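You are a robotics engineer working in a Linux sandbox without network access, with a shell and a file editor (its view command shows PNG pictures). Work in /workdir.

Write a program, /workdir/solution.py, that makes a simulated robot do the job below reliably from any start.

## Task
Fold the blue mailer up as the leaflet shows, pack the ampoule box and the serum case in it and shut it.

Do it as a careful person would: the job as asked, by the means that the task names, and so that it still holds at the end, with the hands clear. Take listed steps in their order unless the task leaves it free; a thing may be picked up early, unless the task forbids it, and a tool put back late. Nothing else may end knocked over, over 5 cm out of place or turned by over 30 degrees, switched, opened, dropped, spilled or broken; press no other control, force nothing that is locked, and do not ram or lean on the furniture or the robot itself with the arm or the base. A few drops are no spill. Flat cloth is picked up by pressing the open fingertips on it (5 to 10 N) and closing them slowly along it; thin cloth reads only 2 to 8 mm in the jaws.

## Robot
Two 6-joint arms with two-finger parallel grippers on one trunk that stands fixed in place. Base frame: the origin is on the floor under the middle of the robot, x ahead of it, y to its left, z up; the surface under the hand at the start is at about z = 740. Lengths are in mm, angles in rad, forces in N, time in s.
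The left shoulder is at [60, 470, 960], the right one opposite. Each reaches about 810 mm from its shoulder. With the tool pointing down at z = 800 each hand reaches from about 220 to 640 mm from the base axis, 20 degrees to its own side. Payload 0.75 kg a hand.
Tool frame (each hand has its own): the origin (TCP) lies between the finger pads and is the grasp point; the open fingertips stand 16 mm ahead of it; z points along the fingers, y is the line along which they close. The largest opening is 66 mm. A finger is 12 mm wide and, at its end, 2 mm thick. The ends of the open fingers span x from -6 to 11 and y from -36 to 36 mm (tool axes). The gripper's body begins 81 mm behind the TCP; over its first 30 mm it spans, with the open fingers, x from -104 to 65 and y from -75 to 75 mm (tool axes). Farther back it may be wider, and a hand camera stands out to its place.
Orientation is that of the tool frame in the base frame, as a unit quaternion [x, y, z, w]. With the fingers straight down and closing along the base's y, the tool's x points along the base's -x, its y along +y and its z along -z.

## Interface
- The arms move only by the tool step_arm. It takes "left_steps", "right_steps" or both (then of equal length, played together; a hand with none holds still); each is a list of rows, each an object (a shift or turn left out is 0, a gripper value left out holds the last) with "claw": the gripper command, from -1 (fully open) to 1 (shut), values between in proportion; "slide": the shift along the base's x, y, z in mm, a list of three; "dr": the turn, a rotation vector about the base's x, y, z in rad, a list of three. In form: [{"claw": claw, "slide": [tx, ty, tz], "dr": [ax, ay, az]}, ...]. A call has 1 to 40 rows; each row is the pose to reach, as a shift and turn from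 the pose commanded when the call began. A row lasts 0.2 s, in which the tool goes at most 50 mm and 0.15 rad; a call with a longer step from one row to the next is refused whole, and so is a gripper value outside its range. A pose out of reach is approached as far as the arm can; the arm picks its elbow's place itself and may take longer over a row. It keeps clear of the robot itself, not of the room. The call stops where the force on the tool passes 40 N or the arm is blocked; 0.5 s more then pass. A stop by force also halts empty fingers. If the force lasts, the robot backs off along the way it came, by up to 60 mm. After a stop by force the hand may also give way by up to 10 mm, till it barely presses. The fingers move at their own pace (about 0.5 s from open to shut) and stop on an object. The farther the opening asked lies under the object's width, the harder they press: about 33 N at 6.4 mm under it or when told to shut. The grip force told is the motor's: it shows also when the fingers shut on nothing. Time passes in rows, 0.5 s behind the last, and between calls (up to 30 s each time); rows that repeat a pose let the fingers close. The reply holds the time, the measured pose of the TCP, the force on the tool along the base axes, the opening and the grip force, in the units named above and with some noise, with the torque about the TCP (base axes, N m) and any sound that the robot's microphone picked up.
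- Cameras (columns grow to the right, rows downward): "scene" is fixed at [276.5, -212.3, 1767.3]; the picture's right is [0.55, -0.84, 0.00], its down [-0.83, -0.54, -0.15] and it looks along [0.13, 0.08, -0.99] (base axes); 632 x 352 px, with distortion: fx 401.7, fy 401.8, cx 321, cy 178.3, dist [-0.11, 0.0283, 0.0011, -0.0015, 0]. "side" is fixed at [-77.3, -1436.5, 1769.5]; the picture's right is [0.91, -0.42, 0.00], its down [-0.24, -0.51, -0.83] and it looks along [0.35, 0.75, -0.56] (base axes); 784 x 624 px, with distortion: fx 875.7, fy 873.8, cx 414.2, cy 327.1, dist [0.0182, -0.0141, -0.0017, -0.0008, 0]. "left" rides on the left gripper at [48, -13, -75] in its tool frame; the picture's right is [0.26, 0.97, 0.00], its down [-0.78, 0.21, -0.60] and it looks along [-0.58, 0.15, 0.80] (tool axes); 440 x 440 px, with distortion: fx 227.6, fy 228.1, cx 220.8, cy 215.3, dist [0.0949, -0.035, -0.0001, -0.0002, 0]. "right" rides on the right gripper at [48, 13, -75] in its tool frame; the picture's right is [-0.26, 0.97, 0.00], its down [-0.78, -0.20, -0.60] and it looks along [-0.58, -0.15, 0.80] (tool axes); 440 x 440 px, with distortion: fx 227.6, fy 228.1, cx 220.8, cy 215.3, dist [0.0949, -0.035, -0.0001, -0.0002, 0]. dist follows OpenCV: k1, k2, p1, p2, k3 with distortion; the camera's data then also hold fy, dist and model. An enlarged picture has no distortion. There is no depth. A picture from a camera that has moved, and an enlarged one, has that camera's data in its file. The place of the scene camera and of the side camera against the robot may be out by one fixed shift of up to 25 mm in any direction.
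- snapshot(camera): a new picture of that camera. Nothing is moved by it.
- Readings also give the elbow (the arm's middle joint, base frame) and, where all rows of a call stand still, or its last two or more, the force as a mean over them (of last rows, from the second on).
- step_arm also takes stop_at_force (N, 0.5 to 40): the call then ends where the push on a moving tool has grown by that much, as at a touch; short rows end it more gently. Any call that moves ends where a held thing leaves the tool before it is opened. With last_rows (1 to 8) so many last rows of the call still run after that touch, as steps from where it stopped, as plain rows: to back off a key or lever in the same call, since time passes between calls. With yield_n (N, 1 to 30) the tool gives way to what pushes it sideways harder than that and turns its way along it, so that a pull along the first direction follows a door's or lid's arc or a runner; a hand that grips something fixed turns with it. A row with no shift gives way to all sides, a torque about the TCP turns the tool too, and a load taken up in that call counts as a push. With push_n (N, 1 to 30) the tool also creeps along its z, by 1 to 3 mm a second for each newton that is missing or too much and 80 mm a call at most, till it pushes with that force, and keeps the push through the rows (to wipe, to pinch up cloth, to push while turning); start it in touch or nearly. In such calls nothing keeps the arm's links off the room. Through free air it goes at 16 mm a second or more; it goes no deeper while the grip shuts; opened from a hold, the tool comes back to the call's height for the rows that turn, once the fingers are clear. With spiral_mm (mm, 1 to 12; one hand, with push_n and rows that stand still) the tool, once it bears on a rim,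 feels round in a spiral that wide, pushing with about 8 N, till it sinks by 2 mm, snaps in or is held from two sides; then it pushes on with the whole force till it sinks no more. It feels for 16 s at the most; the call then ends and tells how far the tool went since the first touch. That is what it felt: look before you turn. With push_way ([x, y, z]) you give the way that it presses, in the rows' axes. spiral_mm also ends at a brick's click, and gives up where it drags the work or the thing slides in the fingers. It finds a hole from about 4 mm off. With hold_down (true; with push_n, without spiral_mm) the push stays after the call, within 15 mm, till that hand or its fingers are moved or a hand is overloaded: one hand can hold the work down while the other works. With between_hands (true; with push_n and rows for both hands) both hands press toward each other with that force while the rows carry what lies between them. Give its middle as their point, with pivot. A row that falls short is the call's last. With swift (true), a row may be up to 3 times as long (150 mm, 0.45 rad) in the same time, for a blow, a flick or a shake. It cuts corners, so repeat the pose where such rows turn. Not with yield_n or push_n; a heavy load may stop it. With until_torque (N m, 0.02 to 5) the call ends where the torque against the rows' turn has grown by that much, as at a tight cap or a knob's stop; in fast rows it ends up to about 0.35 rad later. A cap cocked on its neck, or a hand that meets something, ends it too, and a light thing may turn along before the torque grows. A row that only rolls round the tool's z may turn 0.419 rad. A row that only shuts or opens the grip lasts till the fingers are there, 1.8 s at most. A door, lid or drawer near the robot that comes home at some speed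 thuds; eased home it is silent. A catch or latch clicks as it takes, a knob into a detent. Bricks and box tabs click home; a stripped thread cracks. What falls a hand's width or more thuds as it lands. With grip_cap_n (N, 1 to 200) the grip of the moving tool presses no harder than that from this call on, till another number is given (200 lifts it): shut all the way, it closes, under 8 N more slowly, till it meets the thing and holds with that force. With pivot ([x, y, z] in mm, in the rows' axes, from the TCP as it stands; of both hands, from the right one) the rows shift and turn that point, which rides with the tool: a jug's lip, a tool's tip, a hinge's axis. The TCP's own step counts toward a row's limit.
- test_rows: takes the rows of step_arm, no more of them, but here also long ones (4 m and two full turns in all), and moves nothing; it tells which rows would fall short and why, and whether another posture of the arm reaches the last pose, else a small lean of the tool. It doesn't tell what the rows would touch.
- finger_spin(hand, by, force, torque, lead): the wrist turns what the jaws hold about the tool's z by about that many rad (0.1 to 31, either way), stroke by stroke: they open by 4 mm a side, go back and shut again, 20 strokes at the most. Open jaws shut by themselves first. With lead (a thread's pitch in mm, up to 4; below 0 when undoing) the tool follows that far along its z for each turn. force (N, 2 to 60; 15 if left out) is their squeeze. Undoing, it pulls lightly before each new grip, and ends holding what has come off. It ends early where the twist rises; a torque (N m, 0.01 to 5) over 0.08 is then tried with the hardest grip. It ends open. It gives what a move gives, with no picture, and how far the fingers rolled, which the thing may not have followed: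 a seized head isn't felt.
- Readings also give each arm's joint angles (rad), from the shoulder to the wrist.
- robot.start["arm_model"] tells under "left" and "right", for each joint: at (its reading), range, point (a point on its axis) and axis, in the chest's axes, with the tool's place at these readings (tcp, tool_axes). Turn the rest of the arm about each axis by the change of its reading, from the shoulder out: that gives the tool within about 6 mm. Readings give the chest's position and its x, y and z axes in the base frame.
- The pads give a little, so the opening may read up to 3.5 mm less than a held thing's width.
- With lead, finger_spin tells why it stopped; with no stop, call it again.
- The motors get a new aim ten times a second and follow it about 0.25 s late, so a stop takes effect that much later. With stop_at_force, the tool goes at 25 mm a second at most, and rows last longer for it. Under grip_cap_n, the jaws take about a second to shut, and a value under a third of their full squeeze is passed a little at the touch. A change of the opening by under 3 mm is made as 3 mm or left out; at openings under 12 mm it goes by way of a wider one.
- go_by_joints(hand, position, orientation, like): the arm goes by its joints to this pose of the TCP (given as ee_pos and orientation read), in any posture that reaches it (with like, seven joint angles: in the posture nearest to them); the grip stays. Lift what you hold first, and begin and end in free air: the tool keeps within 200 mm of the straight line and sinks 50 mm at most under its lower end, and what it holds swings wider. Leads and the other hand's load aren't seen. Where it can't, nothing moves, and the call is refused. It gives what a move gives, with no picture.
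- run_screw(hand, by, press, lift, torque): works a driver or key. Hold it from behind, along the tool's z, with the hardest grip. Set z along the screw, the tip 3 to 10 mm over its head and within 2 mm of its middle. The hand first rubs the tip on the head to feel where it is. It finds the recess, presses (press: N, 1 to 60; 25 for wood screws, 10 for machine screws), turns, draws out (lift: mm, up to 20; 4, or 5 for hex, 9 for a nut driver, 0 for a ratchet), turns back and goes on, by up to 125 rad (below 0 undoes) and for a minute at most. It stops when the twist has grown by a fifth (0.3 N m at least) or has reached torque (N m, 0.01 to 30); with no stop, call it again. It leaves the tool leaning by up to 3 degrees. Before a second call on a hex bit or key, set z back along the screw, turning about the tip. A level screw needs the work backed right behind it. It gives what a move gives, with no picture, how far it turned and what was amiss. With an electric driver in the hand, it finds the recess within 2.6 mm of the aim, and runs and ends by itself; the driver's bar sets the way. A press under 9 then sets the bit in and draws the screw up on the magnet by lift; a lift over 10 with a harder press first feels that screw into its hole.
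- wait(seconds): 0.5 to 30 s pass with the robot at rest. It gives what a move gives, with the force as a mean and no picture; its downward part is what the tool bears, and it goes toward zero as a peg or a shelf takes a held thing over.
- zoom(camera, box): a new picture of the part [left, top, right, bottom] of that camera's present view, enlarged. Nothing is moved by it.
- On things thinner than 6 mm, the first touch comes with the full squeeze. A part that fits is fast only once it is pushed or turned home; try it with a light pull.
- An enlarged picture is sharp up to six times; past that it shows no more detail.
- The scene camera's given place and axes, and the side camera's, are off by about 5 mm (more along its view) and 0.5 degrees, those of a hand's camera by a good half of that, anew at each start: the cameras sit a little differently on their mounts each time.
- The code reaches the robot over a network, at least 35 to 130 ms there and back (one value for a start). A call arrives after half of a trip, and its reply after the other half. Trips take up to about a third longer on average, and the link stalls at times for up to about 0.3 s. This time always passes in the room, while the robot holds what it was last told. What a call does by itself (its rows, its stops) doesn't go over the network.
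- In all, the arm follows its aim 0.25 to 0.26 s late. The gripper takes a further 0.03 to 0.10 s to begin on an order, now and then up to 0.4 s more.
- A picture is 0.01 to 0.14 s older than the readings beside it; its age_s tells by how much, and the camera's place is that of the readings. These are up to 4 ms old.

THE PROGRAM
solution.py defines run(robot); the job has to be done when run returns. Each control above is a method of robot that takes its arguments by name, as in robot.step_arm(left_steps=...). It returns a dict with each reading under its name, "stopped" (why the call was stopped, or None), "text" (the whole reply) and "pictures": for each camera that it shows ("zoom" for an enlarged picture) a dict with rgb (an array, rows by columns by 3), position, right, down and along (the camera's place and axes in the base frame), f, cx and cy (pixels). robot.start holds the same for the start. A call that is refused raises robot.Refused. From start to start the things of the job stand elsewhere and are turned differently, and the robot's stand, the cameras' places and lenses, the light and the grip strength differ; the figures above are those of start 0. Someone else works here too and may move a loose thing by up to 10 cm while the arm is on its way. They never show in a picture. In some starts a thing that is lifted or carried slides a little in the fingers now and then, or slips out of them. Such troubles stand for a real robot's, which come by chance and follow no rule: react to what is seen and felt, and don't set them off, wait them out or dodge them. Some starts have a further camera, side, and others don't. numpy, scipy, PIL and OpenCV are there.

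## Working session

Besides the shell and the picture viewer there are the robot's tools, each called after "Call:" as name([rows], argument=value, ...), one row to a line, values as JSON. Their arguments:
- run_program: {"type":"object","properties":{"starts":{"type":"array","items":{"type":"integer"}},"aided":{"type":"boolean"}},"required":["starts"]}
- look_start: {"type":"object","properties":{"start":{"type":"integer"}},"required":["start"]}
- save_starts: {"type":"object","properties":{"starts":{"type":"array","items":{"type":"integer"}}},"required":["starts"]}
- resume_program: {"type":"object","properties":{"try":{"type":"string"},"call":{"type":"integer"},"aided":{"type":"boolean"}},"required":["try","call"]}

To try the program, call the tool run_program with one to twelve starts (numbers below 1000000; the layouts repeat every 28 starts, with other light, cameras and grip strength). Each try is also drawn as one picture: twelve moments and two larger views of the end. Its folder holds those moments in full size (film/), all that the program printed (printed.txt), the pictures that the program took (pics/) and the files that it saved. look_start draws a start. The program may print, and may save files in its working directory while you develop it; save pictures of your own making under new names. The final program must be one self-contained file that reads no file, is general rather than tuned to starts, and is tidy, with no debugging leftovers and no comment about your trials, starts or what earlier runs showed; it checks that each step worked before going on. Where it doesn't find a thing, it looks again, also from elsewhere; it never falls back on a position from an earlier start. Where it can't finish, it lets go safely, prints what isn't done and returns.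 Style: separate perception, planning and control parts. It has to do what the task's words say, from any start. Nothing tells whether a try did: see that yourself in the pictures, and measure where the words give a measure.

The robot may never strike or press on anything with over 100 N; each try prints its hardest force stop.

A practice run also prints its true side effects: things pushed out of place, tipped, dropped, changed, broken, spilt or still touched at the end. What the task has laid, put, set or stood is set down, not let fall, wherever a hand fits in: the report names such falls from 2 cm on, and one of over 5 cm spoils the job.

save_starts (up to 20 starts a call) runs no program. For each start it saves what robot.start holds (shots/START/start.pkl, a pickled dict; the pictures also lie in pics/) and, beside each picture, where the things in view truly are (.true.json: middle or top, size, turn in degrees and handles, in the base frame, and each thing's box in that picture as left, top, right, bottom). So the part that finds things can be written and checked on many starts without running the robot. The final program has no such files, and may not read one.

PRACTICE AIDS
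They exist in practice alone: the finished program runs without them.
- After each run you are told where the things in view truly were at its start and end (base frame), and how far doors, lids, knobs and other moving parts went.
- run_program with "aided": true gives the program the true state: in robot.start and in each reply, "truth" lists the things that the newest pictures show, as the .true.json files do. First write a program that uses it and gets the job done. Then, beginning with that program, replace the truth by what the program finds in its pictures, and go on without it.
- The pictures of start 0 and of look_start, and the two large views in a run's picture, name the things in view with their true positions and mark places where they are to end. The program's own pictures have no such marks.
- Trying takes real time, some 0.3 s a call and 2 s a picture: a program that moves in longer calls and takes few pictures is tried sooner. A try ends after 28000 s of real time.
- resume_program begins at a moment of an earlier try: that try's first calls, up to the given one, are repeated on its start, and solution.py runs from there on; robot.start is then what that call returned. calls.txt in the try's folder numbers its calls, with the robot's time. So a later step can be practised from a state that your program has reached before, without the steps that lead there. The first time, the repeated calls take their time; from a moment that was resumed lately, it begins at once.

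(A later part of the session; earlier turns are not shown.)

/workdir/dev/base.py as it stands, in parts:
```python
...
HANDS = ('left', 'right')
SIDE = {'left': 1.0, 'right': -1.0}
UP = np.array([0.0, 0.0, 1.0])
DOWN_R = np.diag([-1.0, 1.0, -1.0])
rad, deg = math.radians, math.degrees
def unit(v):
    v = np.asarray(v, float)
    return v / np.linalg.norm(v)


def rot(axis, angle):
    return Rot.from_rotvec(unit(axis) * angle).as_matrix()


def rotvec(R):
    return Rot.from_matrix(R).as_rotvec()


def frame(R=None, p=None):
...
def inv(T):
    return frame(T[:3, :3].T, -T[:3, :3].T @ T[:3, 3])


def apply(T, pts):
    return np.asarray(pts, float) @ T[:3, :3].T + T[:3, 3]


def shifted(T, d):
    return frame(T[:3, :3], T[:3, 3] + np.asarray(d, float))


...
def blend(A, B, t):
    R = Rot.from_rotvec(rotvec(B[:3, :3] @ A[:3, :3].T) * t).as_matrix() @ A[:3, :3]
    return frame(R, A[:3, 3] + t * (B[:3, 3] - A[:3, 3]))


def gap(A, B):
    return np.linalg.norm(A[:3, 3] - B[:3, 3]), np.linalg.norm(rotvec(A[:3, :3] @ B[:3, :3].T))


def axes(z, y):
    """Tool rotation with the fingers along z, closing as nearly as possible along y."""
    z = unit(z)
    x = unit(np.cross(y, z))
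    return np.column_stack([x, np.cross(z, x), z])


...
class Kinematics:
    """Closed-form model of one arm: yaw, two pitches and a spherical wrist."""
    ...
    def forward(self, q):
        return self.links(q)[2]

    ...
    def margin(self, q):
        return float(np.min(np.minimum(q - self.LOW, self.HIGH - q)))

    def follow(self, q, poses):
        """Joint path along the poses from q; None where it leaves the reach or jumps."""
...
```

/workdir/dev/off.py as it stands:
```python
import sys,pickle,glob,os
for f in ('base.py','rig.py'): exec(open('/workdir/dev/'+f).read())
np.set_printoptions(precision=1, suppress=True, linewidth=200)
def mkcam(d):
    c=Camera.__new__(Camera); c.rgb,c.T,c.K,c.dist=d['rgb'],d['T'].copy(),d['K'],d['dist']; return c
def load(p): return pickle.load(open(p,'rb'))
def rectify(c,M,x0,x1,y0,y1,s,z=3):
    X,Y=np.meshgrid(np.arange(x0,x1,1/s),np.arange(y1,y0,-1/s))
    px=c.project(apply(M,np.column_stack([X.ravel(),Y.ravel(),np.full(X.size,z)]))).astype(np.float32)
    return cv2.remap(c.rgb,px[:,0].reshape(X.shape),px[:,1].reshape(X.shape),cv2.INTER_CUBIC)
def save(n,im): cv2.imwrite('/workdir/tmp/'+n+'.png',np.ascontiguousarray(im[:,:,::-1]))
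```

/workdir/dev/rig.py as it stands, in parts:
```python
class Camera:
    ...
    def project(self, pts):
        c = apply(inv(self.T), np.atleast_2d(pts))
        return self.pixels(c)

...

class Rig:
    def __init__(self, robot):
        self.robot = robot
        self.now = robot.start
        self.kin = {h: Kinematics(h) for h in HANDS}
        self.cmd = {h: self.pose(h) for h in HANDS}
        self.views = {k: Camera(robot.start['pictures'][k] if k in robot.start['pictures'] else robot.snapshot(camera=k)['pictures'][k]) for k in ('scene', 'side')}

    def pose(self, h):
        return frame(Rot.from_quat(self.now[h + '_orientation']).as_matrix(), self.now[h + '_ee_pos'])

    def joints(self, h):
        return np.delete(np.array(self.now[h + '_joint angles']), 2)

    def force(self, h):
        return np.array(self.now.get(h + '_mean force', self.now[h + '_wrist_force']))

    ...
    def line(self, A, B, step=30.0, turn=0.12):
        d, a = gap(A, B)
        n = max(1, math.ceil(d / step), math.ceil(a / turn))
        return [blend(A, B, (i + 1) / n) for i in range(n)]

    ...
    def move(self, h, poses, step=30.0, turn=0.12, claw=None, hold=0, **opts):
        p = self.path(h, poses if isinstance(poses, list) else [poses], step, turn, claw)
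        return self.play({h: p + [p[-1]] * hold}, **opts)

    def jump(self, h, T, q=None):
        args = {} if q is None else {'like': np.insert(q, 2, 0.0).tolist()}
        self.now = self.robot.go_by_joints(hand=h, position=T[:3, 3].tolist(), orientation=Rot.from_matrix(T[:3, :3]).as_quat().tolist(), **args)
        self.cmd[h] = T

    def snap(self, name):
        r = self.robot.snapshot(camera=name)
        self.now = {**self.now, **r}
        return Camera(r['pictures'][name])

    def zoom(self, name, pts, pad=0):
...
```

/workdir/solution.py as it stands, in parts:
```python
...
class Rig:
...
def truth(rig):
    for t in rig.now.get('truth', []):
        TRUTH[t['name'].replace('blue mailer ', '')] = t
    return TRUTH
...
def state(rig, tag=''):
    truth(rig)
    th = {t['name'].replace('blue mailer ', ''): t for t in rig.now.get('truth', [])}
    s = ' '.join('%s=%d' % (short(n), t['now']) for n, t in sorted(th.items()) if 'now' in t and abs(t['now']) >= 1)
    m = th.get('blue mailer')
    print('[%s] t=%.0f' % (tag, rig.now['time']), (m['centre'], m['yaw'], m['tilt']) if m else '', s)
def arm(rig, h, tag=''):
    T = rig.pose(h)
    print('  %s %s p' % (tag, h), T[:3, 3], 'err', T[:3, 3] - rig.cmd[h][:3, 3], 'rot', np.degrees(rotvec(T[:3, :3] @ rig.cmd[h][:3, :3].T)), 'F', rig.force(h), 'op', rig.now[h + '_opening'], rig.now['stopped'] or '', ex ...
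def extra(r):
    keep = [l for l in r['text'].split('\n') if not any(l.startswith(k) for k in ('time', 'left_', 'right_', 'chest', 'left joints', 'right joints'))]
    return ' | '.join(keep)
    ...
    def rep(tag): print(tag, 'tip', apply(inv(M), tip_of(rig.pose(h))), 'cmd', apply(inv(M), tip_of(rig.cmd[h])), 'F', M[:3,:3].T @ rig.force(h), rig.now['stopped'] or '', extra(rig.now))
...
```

```bash
cd /workdir; d=$(ls -d runs/* | tail -1); cat $d/log.txt; cp $d/sheet.png tmp/a.png
```

```text
   left p [372.9  29.5 758.5] err [ 0.3  0.7 14.6] rot [-1.2 -0.2  0.4] F [-7.3 10.3 17.6] op 0.0  
   right p [ 255.  -161.6  782.3] err [ 4.   8.2 34.2] rot [ 2.1 -2.4 -0.8] F [0.4 0.7 4.2] op 0.0  
155 tip [148.3 -88.   28.1] cmd [155. -90.  -5.] F [ 5.5 -1.4  2.8]  
150 tip [143.7 -87.6  27.3] cmd [150. -90.  -5.] F [ 4.9 -3.3  3.5]  
145 tip [138.3 -87.5  27.5] cmd [145. -90.  -5.] F [ 5.6 -1.6  3.4]  
140 tip [133.4 -87.7  27.8] cmd [140. -90.  -5.] F [ 5.  -1.5  2.7]  
135 tip [128.4 -87.3  27.4] cmd [135. -90.  -5.] F [ 5.9 -0.7  2.7]  
[pressed] t=84 ([381.0, -28.0, 741.0], -104.0, 0) 
30 tip [126.9 -90.   43.1] cmd [129. -90.  24.] F [-0.5  1.2 -4.9]  
[30] t=86 ([381.0, -28.0, 741.0], -104.0, 0) 
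60 tip [109.  -89.9  55.6] cmd [111.  -90.   37.9] F [ 0.1  0.8 -4.2]  
[60] t=88 ([381.0, -29.0, 741.0], -104.0, 0) 
90 tip [ 84.8 -88.   71.2] cmd [ 90.  -90.   43.5] F [ 3.6 -0.7  1. ]  
[90] t=90 ([382.0, -29.0, 741.0], -104.0, 0) 
back tip [118.  -87.   51.3] cmd [129.5 -90.   15.9] F [-1.4  0.2  3.6]  
[back] t=93 ([382.0, -29.0, 741.0], -104.0, 0) 
120 tip [ 62.6 -87.8  68.8] cmd [ 69.  -90.   37.9] F [ 6.4 -1.6  2.6]  
[120] t=98 ([382.0, -29.0, 741.0], -104.0, 0) 
back tip [117.3 -86.6  50.6] cmd [129.5 -90.   15.9] F [-1.7 -1.3  2.1]  
[back] t=100 ([382.0, -29.0, 741.0], -104.0, 0) 
150 tip [ 47.6 -87.6  52.7] cmd [ 53.6 -90.   22.5] F [ 5.6 -0.5  4.7]  
[150] t=107 ([382.0, -29.0, 741.0], -104.0, 0) 
back tip [117.5 -86.3  51.2] cmd [129.5 -90.   15.9] F [-1.2  0.7  2.4]  
[back] t=110 ([382.0, -29.0, 741.0], -104.0, 0) 
[waited] t=131 ([382.0, -30.0, 741.0], -104.0, 0) 
```

View /workdir/tmp/a.png

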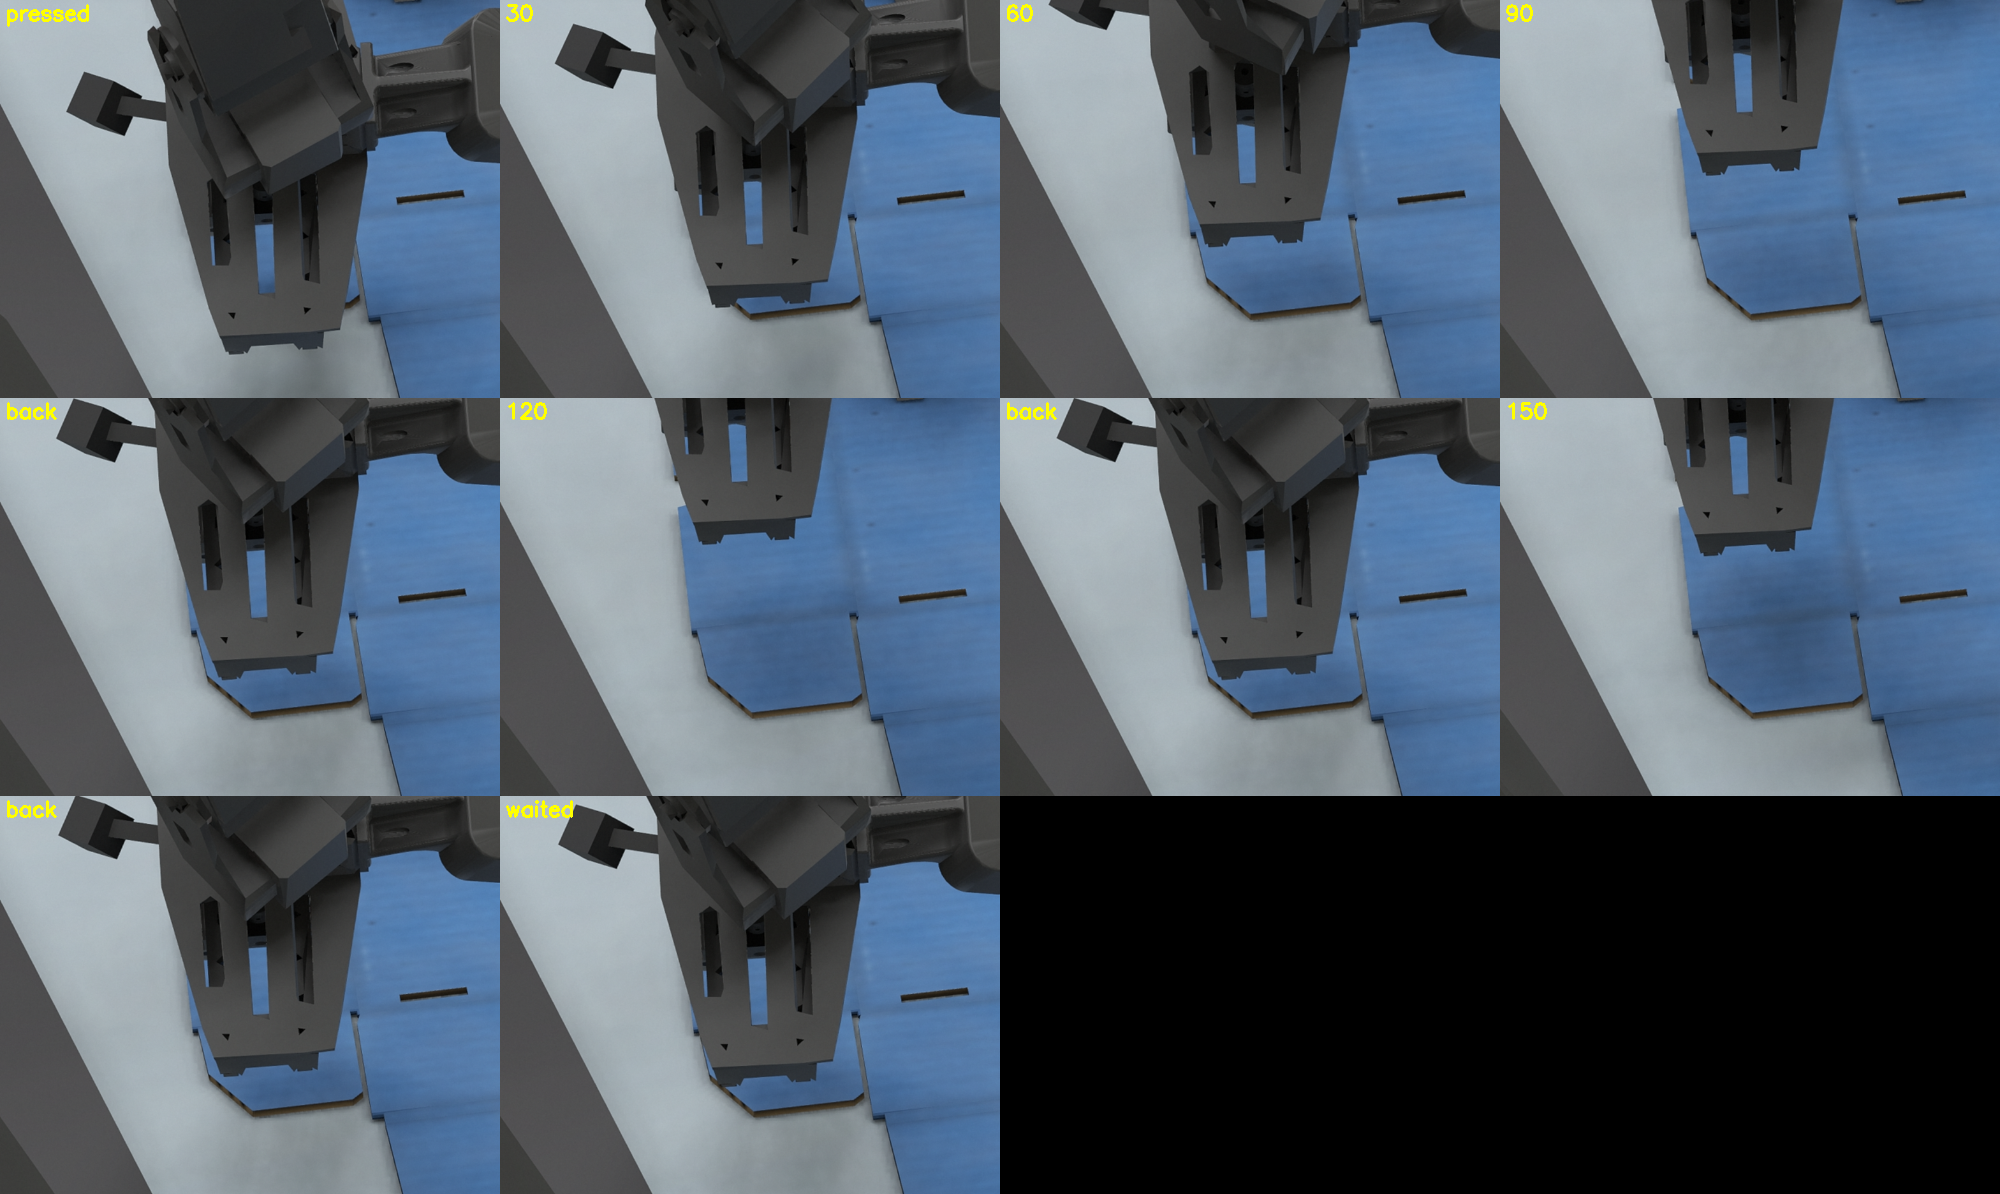

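```bash
cd /workdir; head -3 runs/007_start0/calls.txt; tail -2 runs/007_start0/calls.txt; cat > dev/dbg.py <<'EOF'

import pickle, base64, sys, traceback
np.set_printoptions(precision=1, suppress=True, linewidth=200)
TRUTH = {}
FILM = []
CALLS = []
MARKS = {}
class Spy:
    def __init__(self, robot):
        self._r = robot; self.start = robot.start; self.Refused = robot.Refused
        self.n = RESUME['n'] if RESUME else 0
    def __getattr__(self, name):
        def call(**k):
            self.n += 1
            r = getattr(self._r, name)(**k)
            for t in r.get('truth', []): TRUTH[t['name'].replace('blue mailer ', '')] = t
            return r
        return call
def make_rig(robot):
    rig = Rig(robot)
    for t in robot.start.get('truth', []): TRUTH[t['name'].replace('blue mailer ', '')] = t
    if RESUME:
        rig.__dict__.update(pickle.loads(RESUME['rig']))
    return rig
def mark(rig, tag, **extra):
    rig.now = rig.robot.wait(seconds=0.5)
    MARKS[tag] = dict(n=rig.robot.n, rig=pickle.dumps({k: v for k, v in rig.__dict__.items() if k in ('cmd', 'claw', 'bias', 'drag', 'way', 'slip', 'true')}), extra=extra)
    dump('marks', MARKS); print('MARK', tag, rig.robot.n)
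def true_frame(rig):
    t = TRUTH['blue mailer']
    return frame(rot(UP, rad(t['yaw'])), [t['centre'][0], t['centre'][1], 740.0])
def short(n):
    return ''.join(w[0] for w in n.split()).upper()
def state(rig, tag='', snap=True):
    th = {}
    for cam in (('scene', 'side') if snap else ()):
        th.update({t['name'].replace('blue mailer ', ''): t for t in rig.robot.snapshot(camera=cam).get('truth', [])})
    if not snap: th = {t['name'].replace('blue mailer ', ''): t for t in rig.now.get('truth', [])}
    s = ' '.join('%s=%d' % (short(n), round(t['now'])) for n, t in sorted(th.items()) if 'now' in t and abs(t['now']) >= 1)
    m = th.get('blue mailer')
    print('[%s] t=%.0f' % (tag, rig.now['time']), (m['centre'], m['yaw'], m['tilt']) if m else '', s)
def arm(rig, h, tag=''):
    T = rig.pose(h)
    print('  %s %s p' % (tag, h), T[:3, 3], 'err', T[:3, 3] - rig.cmd[h][:3, 3], 'rot', np.degrees(rotvec(T[:3, :3] @ rig.cmd[h][:3, :3].T)), 'F', rig.force(h), 'op', rig.now[h + '_opening'], rig.now['stopped'] or '', extra(rig.now))
def extra(r):
    keep = [l for l in r['text'].split('\n') if not any(l.startswith(k) for k in ('time', 'left_', 'right_', 'chest', 'left joints', 'right joints'))]
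    return ' | '.join(keep)
def dump(name, obj):
    pickle.dump(obj, open(name + '.pkl', 'wb'))
def camdict(c):
    return dict(rgb=c.rgb, T=c.T, K=c.K, dist=c.dist)
def run(robot):
    f = open('log.txt', 'w'); old = sys.stdout; sys.stdout = f
    try:
        main(Spy(robot))
    except Exception:
        traceback.print_exc(file=f); print('EXC', traceback.format_exc()[-300:], file=old)
    finally:
        sys.stdout = old; f.close()
def at_tip(tip, R, opening=0.0, finger=0):
    return frame(R, np.asarray(tip, float) - R @ [2.5, finger * (opening / 2 + 1), 16])
def tip_of(T, opening=0.0, finger=0):
    return apply(T, [2.5, finger * (opening / 2 + 1), 16])
def lean(d, a):
    return -UP * math.cos(rad(a)) + unit(d) * math.sin(rad(a))
def film(rgb, tag):
    im = cv2.resize(np.ascontiguousarray(rgb[:, :, ::-1]), (int(320 * rgb.shape[1] / rgb.shape[0]), 320), interpolation=cv2.INTER_AREA)
    x = max(0, (im.shape[1] - 400) // 2); im = np.ascontiguousarray(im[:, x:x + 400]); im = np.pad(im, ((0, 0), (0, 400 - im.shape[1]), (0, 0)))
    cv2.putText(im, tag, (5, 20), 0, 0.6, (0, 255, 255), 2); FILM.append(im)
    ims = FILM + [0 * im] * (-len(FILM) % 4)
    cv2.imwrite('sheet.png', np.vstack([np.hstack(ims[i:i + 4]) for i in range(0, len(ims), 4)]))
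def look(rig, p, w=200, tag='', cam='side'):
    if cam in HANDS:
        z = rig.snap(cam)
    else:
        c = rig.views[cam]
        z = rig.zoom(cam, [p + c.T[:3, 0] * w * a * 0.8 * c.rgb.shape[1] / c.rgb.shape[0] + c.T[:3, 1] * w * b * 0.8 for a in (-1, 1) for b in (-1, 1)])
    film(z.rgb, tag)
    return z
EOF
cat > dev/mk.py <<'EOF'
#!/usr/bin/env python3
"""mk.py exp.py [run mark] : assemble solution.py for development"""
import sys,pickle,glob,py_compile
files=open('/workdir/dev/parts.txt').read().split()
src=''.join(open('/workdir/dev/'+f).read() for f in files)
res=None
if len(sys.argv)>2:
    d=glob.glob('/workdir/runs/%03d_*'%int(sys.argv[2]))[0]
    res=pickle.load(open(d+'/marks.pkl','rb'))[sys.argv[3]]
    print('try',d.split('/')[-1],'call',res['n'])
src+='\nimport pickle\nRESUME = pickle.loads(%r)\n'%pickle.dumps(res)
src+=open('/workdir/dev/dbg.py').read()+open('/workdir/dev/'+sys.argv[1]).read()
open('/workdir/solution.py','w').write(src); py_compile.compile('/workdir/solution.py',doraise=True); print('ok')
EOF
chmod +x dev/mk.py; echo "base.py rig.py" > dev/parts.txt
cat > dev/last.sh <<'EOF'
#!/bin/bash
cd /workdir; d=$(ls -d runs/* | tail -1); echo $d; cat $d/log.txt; [ -f $d/sheet.png ] && cp $d/sheet.png tmp/a.png; true
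EOF
chmod +x dev/last.sh
cat > dev/e4.py <<'EOF'

def main(robot):
    rig = make_rig(robot)
    M = true_frame(rig)
    rng = np.random.default_rng(0)
    log = []; pics = []
    for h in HANDS: rig.jump(h, shifted(rig.pose(h), [0, 0, 10]))
    rig.move('left', frame(DOWN_R, [330, 330, 1000]), 45)
    for h in ('right', 'left'):
        s = SIDE[h]
        for i in range(14):
            p = apply(M, [rng.uniform(-50, 50), rng.uniform(-60, 60), rng.uniform(60, 130)]); p[1] = -s * rng.uniform(-100, 100) * (1 if h == 'right' else .6)
            R = rot([1, 0, 0], -s * rng.uniform(0.2, 0.9)) @ rot([0, 1, 0], rng.uniform(-.5, .2)) @ rot(UP, -s * rng.uniform(0, 1.57)) @ DOWN_R
            T = frame(R, p)
            if rig.kin[h].follow(rig.joints(h), rig.line(rig.cmd[h], T)) is None: continue
            for k in range(3):
                q0 = rig.joints(h)
                rig.move(h, T, 40 if k == 0 else 8, 0.14)
                q = rig.joints(h)
                log.append(dict(h=h, q0=q0, q=q, qc=rig.kin[h].follow(q, [rig.cmd[h]])[0], F=rig.now[h + '_wrist_force'], Tq=rig.now[h + '_ft_torque'], pose=rig.pose(h), k=k))
                if k == 2 or (k == 1 and i % 2): pics.append(dict(h=h, cam=camdict(rig.snap(h)), pose=rig.pose(h), q=q, q0=q0))
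                T = frame(rot(rng.normal(size=3), 0.1) @ R, p + unit(rng.normal(size=3)) * 25)
        rig.move(h, frame(DOWN_R, [330, 380 * s, 1000]), 45)
    dump('log', dict(log=log, pics=pics, M=M, model=robot.start['arm_model']))
EOF
dev/mk.py e4.py
```

```text
1 2.1 s step_arm
2 4.2 s step_arm
3 5.4 s step_arm
91 131.1 s zoom
92 131.2 s snapshot
ok
```

Call:
run_program(starts=[9], aided=true)

```text
start 9: the program ran to its end; ended at 145 s after 131 calls; force stops 0; side effects: none; picture: runs/008_start9/film.png
truly, at the start (base frame, mm): blue mailer middle [317.0, -41.0, 741.0], turned -78.0 degrees; ampoule box middle [319.0, 277.0, 749.0], turned 74.0 degrees; blue mailer inside top [321.0, -40.0, 743.0], turned -78.0 degrees; serum case middle [299.0, -442.0, 749.0], turned -84.0 degrees; blue mailer right inner wall middle [358.0, -228.0, 741.0], turned to 0.0 degrees (shut 90.0, open 0.0); blue mailer left outer wall middle [291.0, 80.0, 741.0], turned to -0.0 degrees (shut 90.0, open 0.0); blue mailer left wall top middle [284.0, 113.0, 741.0], turned to 0.0 degrees (shut 90.0, open 0.0); blue mailer right wall top middle [351.0, -196.0, 741.0], turned to 0.0 degrees (shut 90.0, open 0.0); blue mailer left front ear middle [206.0, 53.0, 741.0], turned to -0.0 degrees (shut 90.0, open 0.0); blue mailer left inner wall middle [276.0, 145.0, 741.0], turned to 0.0 degrees (shut 90.0, open 0.0); blue mailer left back ear middle [379.0, 91.0, 741.0], turned to 0.0 degrees (shut 90.0, open 0.0); blue mailer right back ear middle [428.0, -136.0, 741.0], turned to 0.0 degrees (shut 90.0, open 0.0); blue mailer front wall middle [230.0, -60.0, 741.0], turned to 0.0 degrees (shut 90.0, open 0.0); blue mailer right outer wall middle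 [344.0, -162.0, 741.0], turned to -0.0 degrees (shut 90.0, open 0.0); blue mailer back wall middle [405.0, -22.0, 741.0], turned to -0.0 degrees (shut 90.0, open 0.0); blue mailer right lid wing middle [514.0, -105.0, 741.0], turned to 0.0 degrees (shut 90.0, open 0.0)
truly, at the end (base frame, mm): blue mailer middle [317.0, -42.0, 741.0], turned -78.0 degrees; ampoule box middle [319.0, 277.0, 749.0], turned 74.0 degrees; blue mailer inside top [321.0, -41.0, 743.0], turned -78.0 degrees; serum case middle [299.0, -442.0, 749.0], turned -84.0 degrees; scrap tray middle [310.0, 460.0, 755.0], turned -90.0 degrees; blue mailer right inner wall middle [358.0, -229.0, 742.0], turned to -0.0 degrees (shut 90.0, open 0.0); blue mailer right wall top middle [350.0, -196.0, 742.0], turned to -0.0 degrees (shut 90.0, open 0.0); element middle [260.0, 605.0, 762.0], turned -90.0 degrees; clogged element middle [410.0, 610.0, 762.0], turned -90.0 degrees; blue mailer right outer wall middle [343.0, -163.0, 742.0], turned to 0.0 degrees (shut 90.0, open 0.0); blue mailer left inner wall middle [276.0, 145.0, 741.0], turned to 0.0 degrees (shut 90.0, open 0.0); blue mailer right front ear middle [255.0, -174.0, 742.0], turned to 0.0 degrees (shut 90.0, open 0.0); blue mailer left wall top middle [283.0, 112.0, 741.0], turned to 0.0 degrees (shut 90.0, open 0.0); blue mailer right back ear middle [428.0, -137.0, 742.0], turned to 0.0 degrees (shut 90.0, open 0.0); blue mailer left back ear middle [378.0, 90.0, 741.0], turned to -0.0 degrees (shut 90.0, open 0.0); blue mailer left outer wall middle [290.0, 79.0, 741.0], turned to -0.0 degrees (shut 90.0, open 0.0)
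truly, parts that move: blue mailer right inner wall turns from 90 (shut) to 0 (open) degrees: 0 at the start, 0 to 0 on the way, -0 at the end; blue mailer left outer wall turns from 90 (shut) to 0 (open) degrees: -0 at the start, -0 to -0 on the way, -0 at the end; blue mailer left wall top turns from 90 (shut) to 0 (open) degrees: 0 at the start, 0 to 0 on the way, 0 at the end; blue mailer right wall top turns from 90 (shut) to 0 (open) degrees: 0 at the start, 0 to 0 on the way, -0 at the end; blue mailer left front ear turns from 90 (shut) to 0 (open) degrees: -0 at the start, -0 to -0 on the way, -0 at the end; blue mailer left inner wall turns from 90 (shut) to 0 (open) degrees: 0 at the start, 0 to 0 on the way, 0 at the end; blue mailer left back ear turns from 90 (shut) to 0 (open) degrees: 0 at the start, 0 to 0 on the way, -0 at the end; blue mailer right back ear turns from 90 (shut) to 0 (open) degrees: 0 at the start, 0 to 0 on the way, 0 at the end
```

```bash
cd /workdir; dev/last.sh; python3 - <<'EOF'
exec(open('/workdir/dev/off.py').read())
d=load(sorted(glob.glob('runs/*/log.pkl'))[-1])
for h in HANDS:
    L=[l for l in d['log'] if l['h']==h and l['k']>0]
    e=np.array([l['qc']-l['q'] for l in L])*1000; dq=np.array([l['q']-l['q0'] for l in L])*1000
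    print(h,len(L))
    for j in range(6):
        a=e[dq[:,j]>8,j]; b=e[dq[:,j]<-8,j]
        print('  j',j,'pos %.1f±%.1f neg %.1f±%.1f'%(a.mean(),a.std(),b.mean(),b.std()))
    # stiffness
    K=Kinematics(h); tau=[]
    L=[l for l in d['log'] if l['h']==h]
    for l in L:
        T=K.forward(l['q']); J=np.array([np.r_[(K.forward(l['q']+np.eye(6)[j]*1e-4)[:3,3]-T[:3,3])/1e-1, rotvec(K.forward(l['q']+np.eye(6)[j]*1e-4)[:3,:3]@T[:3,:3].T)/1e-4] for j in range(6)])
        tau.append(J@np.r_[l['F'],l['Tq']])
    tau=np.array(tau); e=np.array([l['q']-l['qc'] for l in L])
    for j in range(6):
        p=np.polyfit(e[:,j],tau[:,j],1); print('  K',j,'%.1f off %.2f res %.2f'%(p[0],p[1],np.std(tau[:,j]-np.polyval(p,e[:,j]))))
    print('fk err',np.array([K.forward(l['q'])[:3,3]-l['pose'][:3,3] for l in L]).std(0),np.array([K.forward(l['q'])[:3,3]-l['pose'][:3,3] for l in L]).mean(0))
EOF
```

```text
runs/008_start9
left 28
  j 0 pos 2.7±1.2 neg -1.9±1.8
  j 1 pos -5.9±2.8 neg -43.7±2.7
  j 2 pos 6.7±3.3 neg -13.6±2.9
  j 3 pos 10.2±8.5 neg -6.4±9.3
  j 4 pos 4.7±4.5 neg -5.7±4.2
  j 5 pos 7.2±8.6 neg -6.7±9.4
  K 0 76.5 off 0.05 res 0.57
  K 1 36.9 off -0.30 res 0.86
  K 2 177.6 off -0.39 res 0.93
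  K 3 -3.0 off -0.07 res 0.22
  K 4 -75.7 off 0.12 res 0.93
  K 5 -1.4 off 0.01 res 0.03
fk err [0.3 0.3 0.4] [ 0.1 -0.3 -0.1]
right 28
  j 0 pos 41.7±45.4 neg 55.5±50.4
  j 1 pos -72.1±91.2 neg -77.4±58.6
  j 2 pos 127.1±131.2 neg 126.1±190.0
  j 3 pos -94.8±602.6 neg -139.3±443.7
  j 4 pos -164.6±240.4 neg -243.7±214.6
  j 5 pos 115.7±465.3 neg 113.7±576.2
  K 0 2.9 off 0.15 res 0.82
  K 1 -0.3 off 0.68 res 1.11
  K 2 -1.7 off 0.19 res 2.74
  K 3 -0.0 off -0.02 res 0.23
  K 4 0.8 off 0.15 res 1.84
  K 5 0.0 off -0.00 res 0.04
fk err [0.3 0.3 0.4] [ 0.1  0.3 -0.3]
```

```bash
cd /workdir; python3 - <<'EOF'
exec(open('/workdir/dev/off.py').read())
d=load(sorted(glob.glob('runs/*/log.pkl'))[-1])
for l in d['log'][::2]:
    print(l['h'][0],l['k'],np.round(l['q'],2).tolist(),np.round((l['qc']-l['q'])*1000),l['F'])
EOF
```

```text
r 0 [0.73, 0.48, 2.11, 1.44, 0.65, -1.53] [  5.   3. -11.  12.   8.   1.] [-2.0, -1.6, 2.8]
r 2 [0.79, 0.4, 2.23, 1.61, 0.54, -1.66] [  2. -39.   3. -14.  -1.  15.] [5.7, 4.5, -5.8]
r 1 [0.83, 0.67, 1.38, 0.68, 0.8, -0.2] [ -3.  -9. -12.   7.  -1.   1.] [-8.9, -8.0, 0.8]
r 0 [1.09, 0.27, 2.1, -0.57, 0.28, 0.99] [ 12. -43.   9. -45.   6.  39.] [5.0, 6.5, -3.7]
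r 2 [1.08, 0.3, 1.96, -0.38, 0.47, 0.79] [ -3.  -3. -14.   0.   0.  -0.] [-3.9, -7.8, 0.9]
r 1 [0.99, 0.74, 1.26, 0.15, 0.61, -0.26] [  2. -11. -12.  -1.  -1.   3.] [-6.5, -10.2, 0.1]
r 0 [0.84, 0.81, 1.3, 0.59, 0.87, 0.39] [ -3. -52.  12.  11.  -1.  -1.] [8.7, 9.8, -4.7]
r 2 [0.82, 0.82, 1.21, 0.62, 0.95, 0.47] [ -4.  -3. -23.   2.  10.  11.] [-8.0, -9.7, 1.3]
r 1 [1.03, 0.61, 1.64, 0.76, 0.62, -0.52] [ -2. -33. -13.   6.   3.  -2.] [-3.5, -3.5, -3.1]
r 0 [1.08, 0.61, 1.77, 1.43, 0.08, -1.41] [   24.    16.    54. -1233.  -318.  1138.] [2.9, 3.5, -2.8]
r 2 [1.02, 0.66, 1.72, 1.27, 0.22, -1.43] [   62.    24.    86. -1414.  -476.  1391.] [-5.0, -6.4, 4.7]
r 1 [1.07, 0.97, 0.78, -0.01, 1.15, 0.17] [  70.  -83.  195. -260. -244.  133.] [-9.3, -16.2, 0.0]
r 0 [1.06, 0.52, 1.86, 1.51, 0.16, -1.05] [  139.   -17.   127. -1016.  -492.  1126.] [4.9, 7.9, -5.3]
r 2 [1.0, 0.45, 1.84, 1.14, 0.26, -0.62] [ 131.   -1.  124. -737. -452.  822.] [-5.7, -6.6, 2.2]
r 1 [1.02, 0.9, 1.0, 0.16, 1.01, -0.2] [  56. -152.  371. -111. -492.  105.] [-8.6, -13.0, 0.6]
r 0 [0.91, 0.56, 1.74, 0.69, 0.29, -0.67] [  77.  -49.  211. -737. -515.  792.] [5.8, 8.5, -4.1]
r 2 [0.96, 0.5, 1.76, 0.2, 0.3, -0.12] [  97.  -50.  189.  645. -493. -605.] [-0.6, -1.4, -5.3]
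r 1 [0.71, 0.82, 1.22, 0.91, 1.16, -0.58] [  49. -163.  362.  231. -398. -249.] [2.1, 1.3, 3.0]
r 0 [0.97, 0.94, 0.83, 0.36, 1.23, -0.73] [  12. -200.  465.  205. -497. -226.] [-10.6, -14.6, 0.4]
r 2 [0.98, 1.04, 0.7, 0.41, 1.27, -0.66] [  16. -231.  521.  202. -524. -232.] [2.2, 3.3, 1.9]
r 1 [1.03, 0.86, 1.08, 0.32, 1.0, 0.9] [ 115.  -81.   79. -355.  -86.  307.] [7.8, 13.9, -3.4]
l 0 [0.8, 0.63, 1.71, 1.05, 0.66, -0.59] [  5.   2. -15.  17.   2. -15.] [-5.2, 5.3, 2.8]
l 2 [0.79, 0.6, 1.79, 1.09, 0.66, -0.55] [  2. -44.   6.   7.  -6.   0.] [6.0, -5.5, -4.0]
l 1 [0.88, 0.67, 1.47, 0.4, 0.98, 0.41] [ -1.  -3. -19.  -1.  10.   2.] [-6.7, 8.2, 0.8]
l 0 [1.14, 0.7, 1.39, 0.34, 0.77, 0.65] [  3. -14.  -2.  -4.  -4.   2.] [-3.6, 10.5, 1.3]
l 2 [1.15, 0.7, 1.45, 0.23, 0.8, 0.73] [  1. -37. -13.  -3.   4.   4.] [-2.0, 3.7, -2.8]
l 1 [1.0, 0.48, 1.89, 0.72, 0.44, -0.56] [  1. -36.   3.  -6.  -0.   5.] [3.8, -6.0, -3.9]
l 0 [1.02, 0.49, 1.95, 2.23, 0.24, -1.3] [  4.  -1.   5.  50.  11. -38.] [1.0, -1.1, 3.1]
l 2 [1.04, 0.54, 2.04, 2.84, 0.37, -1.86] [  4. -16.   6.  22.  15. -17.] [3.4, -3.3, -0.1]
l 1 [1.03, 0.54, 1.78, 0.72, 0.39, -0.1] [ -3.  -6. -15.  -2.   8.   2.] [-5.3, 7.2, 1.6]
l 0 [0.94, 0.74, 1.57, 1.25, 0.63, -1.06] [ -3.  -2. -21.   5.   6.  -5.] [-5.5, 6.8, 2.7]
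l 2 [0.96, 0.8, 1.44, 1.09, 0.59, -0.83] [ -1. -10. -10.   1.  -2.   2.] [-5.6, 8.3, 3.6]
l 1 [1.07, 0.62, 1.55, -0.42, 0.49, 1.23] [  1. -47.   5. -19.  -4.  22.] [5.1, -10.4, -3.1]
l 0 [0.99, 0.41, 1.94, 0.92, 0.32, -0.78] [ -2. -45.  12.  30.  -0. -20.] [5.4, -7.1, -3.3]
l 2 [1.06, 0.41, 1.88, 0.53, 0.26, -0.38] [  3. -44.   6. -12.  -6.  12.] [5.2, -7.9, -3.6]
l 1 [1.05, 0.55, 1.76, 0.94, 0.29, -0.03] [ -2.  -4. -15.   1.   1.  -4.] [-5.1, 8.2, 1.6]
l 0 [1.0, 0.52, 1.88, 0.29, 0.22, 0.6] [ -4.  -5. -13. -23.   4.  20.] [-4.5, 6.4, 2.3]
l 2 [1.0, 0.57, 1.86, 0.01, 0.27, 0.87] [ -4.  -4. -16.   5.   9.  -3.] [-4.1, 6.2, 1.4]
l 1 [1.2, 0.47, 1.84, -0.26, 0.33, 0.28] [  4. -11. -16.  -1.   8.   7.] [-2.7, 7.6, 0.1]
l 0 [0.94, 0.34, 2.08, 1.42, 0.27, -0.52] [ -1. -40.   2.   4.  -1.   3.] [4.6, -7.5, -4.4]
l 2 [0.91, 0.4, 1.95, 1.11, 0.38, -0.2] [ -3.  -5. -13. -14.   3.  13.] [-5.5, 6.2, 1.3]
l 1 [0.93, 0.66, 1.71, 1.26, 0.56, -1.05] [ -1. -11.  -6.  -2.  -1.  -4.] [-5.2, 5.9, 2.3]
```

```bash
cd /workdir; python3 - <<'EOF'
s=open('dev/rig.py').read()
i=s.index('class Rig:')
s=s[:i]+'''class Unreachable(Exception):
    pass


def line(A, B, step=30.0, turn=0.12):
    d, a = gap(A, B)
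    n = max(1, math.ceil(d / step), math.ceil(a / turn))
    return [blend(A, B, (i + 1) / n) for i in range(n)]


def polyline(A, poses, step=30.0, turn=0.12):
    out = []
    for B in poses:
        out += line(A, B, step, turn)
        A = B
    return out


class Rig:
    """Both arms.  aim: joints wanted; cmd: pose commanded, which leads the aim by sag and friction."""
    FRICTION = np.array([2.5, 18.0, 9.0, 4.0, 4.0, 4.0]) / 1000
    SAG = np.array([0.0, -22.0, -3.0, 0.0, 0.0, 0.0]) / 1000

    def __init__(self, robot):
        self.robot = robot
        self.now = robot.start
        self.kin = {h: Kinematics(h) for h in HANDS}
        self.cmd = {h: self.pose(h) for h in HANDS}
        self.aim = {h: self.joints(h) for h in HANDS}
        self.bias = {h: self.SAG.copy() for h in HANDS}
        self.way = {h: np.zeros(6) for h in HANDS}
        self.views = {k: Camera(robot.start['pictures'][k] if k in robot.start['pictures'] else robot.snapshot(camera=k)['pictures'][k]) for k in ('scene', 'side')}

    def pose(self, h):
        return frame(Rot.from_quat(self.now[h + '_orientation']).as_matrix(), self.now[h + '_ee_pos'])

    def joints(self, h):
        return np.delete(np.array(self.now[h + '_joint angles']), 2)

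    def target(self, h):
        return self.kin[h].forward(self.aim[h])

    def force(self, h):
        return np.array(self.now.get(h + '_mean force', self.now[h + '_wrist_force']))

    def lead(self, h):
        return self.bias[h] + self.way[h] * self.FRICTION

    def rows(self, h, poses, claw=None):
        """Rows (joints aimed at, friction state, pose to command, claw) that take the hand along the poses."""
        qs = self.kin[h].follow(self.aim[h], poses)
        if qs is None or min(self.kin[h].margin(q) for q in qs) < 0.01:
            raise Unreachable('%s hand' % h)
        out, last, way = [], self.aim[h], self.way[h]
        for i, q in enumerate(qs):
            way = np.clip(way + (q - last) / 0.002, -1, 1)
            out.append((q, way, self.kin[h].forward(q + self.bias[h] + way * self.FRICTION), claw[i] if isinstance(claw, list) else claw))
            last = q
        return out

    def play(self, plans, **opts):
        n = max(len(p) for p in plans.values())
        plans = {h: p + [p[-1]] * (n - len(p)) for h, p in plans.items()}
        last, fine = dict(self.cmd), {h: [] for h in plans}
        for i in range(n):
            parts = max(len(line(last[h], p[i][2], 49.0, 0.148)) for h, p in plans.items())
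            for h, p in plans.items():
                fine[h] += [(p[i][0], p[i][1], blend(last[h], p[i][2], (k + 1) / parts), p[i][3]) for k in range(parts)]
                last[h] = p[i][2]
        for i in range(0, len(next(iter(fine.values()))), 40):
            args = {}
            for h, p in fine.items():
                args[h + '_steps'] = [dict(slide=(T[:3, 3] - self.cmd[h][:3, 3]).tolist(), dr=rotvec(T[:3, :3] @ self.cmd[h][:3, :3].T).tolist(), **({} if claw is None else {'claw': float(claw)})) for _, _, T, claw in p[i:i + 40]]
            self.now = self.robot.step_arm(**args, **opts)
            for h, p in fine.items():
                self.aim[h], self.way[h], self.cmd[h], _ = p[i:i + 40][-1]
            if self.now['stopped']:
                for h in fine:
                    self.aim[h], self.cmd[h] = self.joints(h), self.pose(h)
                return self.now['stopped']

    def plan(self, h, poses, step=30.0, turn=0.12, claw=None):
        return self.rows(h, polyline(self.target(h), poses if isinstance(poses, list) else [poses], step, turn), claw)

    def move(self, h, poses, step=30.0, turn=0.12, claw=None, hold=0, **opts):
        p = self.plan(h, poses, step, turn, claw)
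        return self.play({h: p + [p[-1]] * hold}, **opts)

    def learn(self, h, gain=0.7):
        """After a move through free air: take what is left of the joint error into the bias."""
        self.bias[h] = np.clip(self.bias[h] + gain * (self.aim[h] - self.joints(h)), -0.06, 0.06)

    def jump(self, h, T, q=None):
        args = {} if q is None else {'like': np.insert(q, 2, 0.0).tolist()}
        self.now = self.robot.go_by_joints(hand=h, position=T[:3, 3].tolist(), orientation=Rot.from_matrix(T[:3, :3]).as_quat().tolist(), **args)
        self.cmd[h], self.aim[h] = T, self.joints(h)

    def snap(self, name):
        return Camera(self.robot.snapshot(camera=name)['pictures'][name])

    def zoom(self, name, pts, pad=0):
        cam = self.views[name]
        px = cam.project(pts)
        H, W = cam.rgb.shape[:2]
        lo, hi = px.min(0) - pad, px.max(0) + pad
        box = [int(max(0, lo[0])), int(max(0, lo[1])), int(min(W, hi[0] + 1)), int(min(H, hi[1] + 1))]
        return Camera(self.robot.zoom(camera=name, box=box)['pictures']['zoom'])
'''
open('dev/rig.py','w').write(s)
s=open('dev/dbg.py').read()
s=s.replace("('cmd', 'claw',","('cmd', 'aim', 'claw',").replace("'err', T[:3, 3] - rig.cmd[h][:3, 3], 'rot', np.degrees(rotvec(T[:3, :3] @ rig.cmd[h][:3, :3].T))","'err', T[:3, 3] - rig.target(h)[:3, 3], 'rot', np.degrees(rotvec(T[:3, :3] @ rig.target(h)[:3, :3].T))")
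s+='''def rep(rig, h, M, tag, o=0, f=0):
    print(' ', tag, h[0], 'tip', apply(inv(M), tip_of(rig.pose(h), o, f)), 'aim', apply(inv(M), tip_of(rig.target(h), o, f)), 'F', M[:3,:3].T @ rig.force(h), 'q5 %.2f' % rig.joints(h)[4], 'op', rig.now[h + '_opening'], rig.now['stopped'] or '', extra(rig.now))
'''
open('dev/dbg.py','w').write(s)
EOF
cat > dev/e3.py <<'EOF'

def main(robot):
    rig = make_rig(robot)
    M = true_frame(rig)
    for h in HANDS: rig.jump(h, shifted(rig.pose(h), [0, 0, 10]))
    X, Y = M[:3, 0], M[:3, 1]
    RL = axes(lean(X, 25), -X); RR = axes(lean(-X, 30), -X)
    rig.move('left', at_tip(apply(M, [-30, -20, 40]), RL), claw=1); rep(rig, 'left', M, 'above'); rig.learn('left')
    rig.move('left', at_tip(apply(M, [-30, -20, -6]), RL), 10); rep(rig, 'left', M, 'down')
    h = 'right'
    rig.move(h, at_tip(apply(M, [165, -90, 40]), RR), claw=1); rep(rig, h, M, 'above'); rig.learn(h)
    mark(rig, 'held')
    rig.move(h, at_tip(apply(M, [165, -90, -3]), RR), 10); rep(rig, h, M, 'down')
    for x in (155, 150, 145, 140, 135):
        rig.move(h, at_tip(apply(M, [x, -90, -3]), RR), 5); rep(rig, h, M, x)
    def see(tag):
        rep(rig, h, M, tag); look(rig, None, cam=h, tag=tag); state(rig, tag)
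    see('pressed')
    def arc(a, r): return at_tip(apply(M, [90 + r * math.cos(rad(a)), -90, 1.5 + r * math.sin(rad(a))]), RR)
    rig.move(h, [arc(a, 45) for a in (0, 10, 20, 30)], 5); see('30')
    rig.move(h, [arc(a, 42) for a in (40, 50, 60)], 5); see('60')
    last = 60
    for top in (90, 120, 150):
        rig.move(h, [arc(a, 42) for a in range(last, top + 1, 10)], 5); see(str(top))
        rig.move(h, [arc(a, 42) for a in range(top, 9, -10)], 8); see('back')
        last = 10
    rig.now = robot.wait(seconds=20); see('waited')
EOF
dev/mk.py e3.py
```

```text
ok
```

Call:
run_program(starts=[9], aided=true)

```text
start 9: the program ran to its end; ended at 67 s after 51 calls; force stops 1, the hardest at 50 N; side effects: trial box is still touched; picture: runs/009_start9/film.png
truly, at the start (base frame, mm): blue mailer middle [317.0, -41.0, 741.0], turned -78.0 degrees; ampoule box middle [319.0, 277.0, 749.0], turned 74.0 degrees; blue mailer inside top [321.0, -40.0, 743.0], turned -78.0 degrees; serum case middle [299.0, -442.0, 749.0], turned -84.0 degrees; blue mailer right inner wall middle [358.0, -228.0, 741.0], turned to 0.0 degrees (shut 90.0, open 0.0); blue mailer left outer wall middle [291.0, 80.0, 741.0], turned to -0.0 degrees (shut 90.0, open 0.0); blue mailer left wall top middle [284.0, 113.0, 741.0], turned to 0.0 degrees (shut 90.0, open 0.0); blue mailer right wall top middle [351.0, -196.0, 741.0], turned to 0.0 degrees (shut 90.0, open 0.0); blue mailer left front ear middle [206.0, 53.0, 741.0], turned to -0.0 degrees (shut 90.0, open 0.0); blue mailer left inner wall middle [276.0, 145.0, 741.0], turned to 0.0 degrees (shut 90.0, open 0.0); blue mailer left back ear middle [379.0, 91.0, 741.0], turned to 0.0 degrees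 (shut 90.0, open 0.0); blue mailer right back ear middle [428.0, -136.0, 741.0], turned to 0.0 degrees (shut 90.0, open 0.0); blue mailer front wall middle [230.0, -60.0, 741.0], turned to 0.0 degrees (shut 90.0, open 0.0); blue mailer right outer wall middle [344.0, -162.0, 741.0], turned to -0.0 degrees (shut 90.0, open 0.0); blue mailer back wall middle [405.0, -22.0, 741.0], turned to -0.0 degrees (shut 90.0, open 0.0); blue mailer right lid wing middle [514.0, -105.0, 741.0], turned to 0.0 degrees (shut 90.0, open 0.0)
truly, at the end (base frame, mm): blue mailer middle [327.0, -30.0, 741.0], turned -81.0 degrees; ampoule box middle [319.0, 277.0, 749.0], turned 74.0 degrees; blue mailer inside top [331.0, -29.0, 743.0], turned -81.0 degrees; serum case middle [299.0, -442.0, 749.0], turned -84.0 degrees; blue mailer right front ear middle [259.0, -158.0, 742.0], turned to -0.0 degrees (shut 90.0, open 0.0); blue mailer front wall middle [239.0, -44.0, 742.0], turned to 0.0 degrees (shut 90.0, open 0.0); blue mailer right wall top middle [353.0, -186.0, 741.0], turned to 0.0 degrees (shut 90.0, open 0.0); blue mailer right outer wall middle [347.0, -152.0, 741.0], turned to -0.0 degrees (shut 90.0, open 0.0); blue mailer right inner wall middle [358.0, -218.0, 742.0], turned to 0.0 degrees (shut 90.0, open 0.0); blue mailer left outer wall middle [308.0, 93.0, 742.0], turned to 0.0 degrees (shut 90.0, open 0.0); blue mailer left front ear middle [222.0, 71.0, 742.0], turned to 0.0 degrees (shut 90.0, open 0.0); blue mailer back wall middle [416.0, -15.0, 741.0], turned to -0.0 degrees (shut 90.0, open 0.0); blue mailer left wall top middle [302.0, 126.0, 742.0], turned to 0.0 degrees (shut 90.0, open 0.0); blue mailer left back ear middle [396.0, 99.0, 742.0], turned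 to 0.0 degrees (shut 90.0, open 0.0); blue mailer left inner wall middle [297.0, 159.0, 742.0], turned to 0.0 degrees (shut 90.0, open 0.0); blue mailer right back ear middle [433.0, -130.0, 742.0], turned to 0.0 degrees (shut 90.0, open 0.0)
truly, parts that move: blue mailer right inner wall turns from 90 (shut) to 0 (open) degrees: 0 at the start, 0 to 0 on the way, 0 at the end; blue mailer left outer wall turns from 90 (shut) to 0 (open) degrees: -0 at the start, -0 to -0 on the way, 0 at the end; blue mailer left wall top turns from 90 (shut) to 0 (open) degrees: 0 at the start, 0 to 0 on the way, 0 at the end; blue mailer right wall top turns from 90 (shut) to 0 (open) degrees: 0 at the start, 0 to 0 on the way, 0 at the end; blue mailer left front ear turns from 90 (shut) to 0 (open) degrees: -0 at the start, -0 to -0 on the way, 0 at the end; blue mailer left inner wall turns from 90 (shut) to 0 (open) degrees: 0 at the start, 0 to 0 on the way, 0 at the end; blue mailer left back ear turns from 90 (shut) to 0 (open) degrees: 0 at the start, 0 to 0 on the way, 0 at the end; blue mailer right back ear turns from 90 (shut) to 0 (open) degrees: 0 at the start, 0 to 0 on the way, 0 at the end
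```

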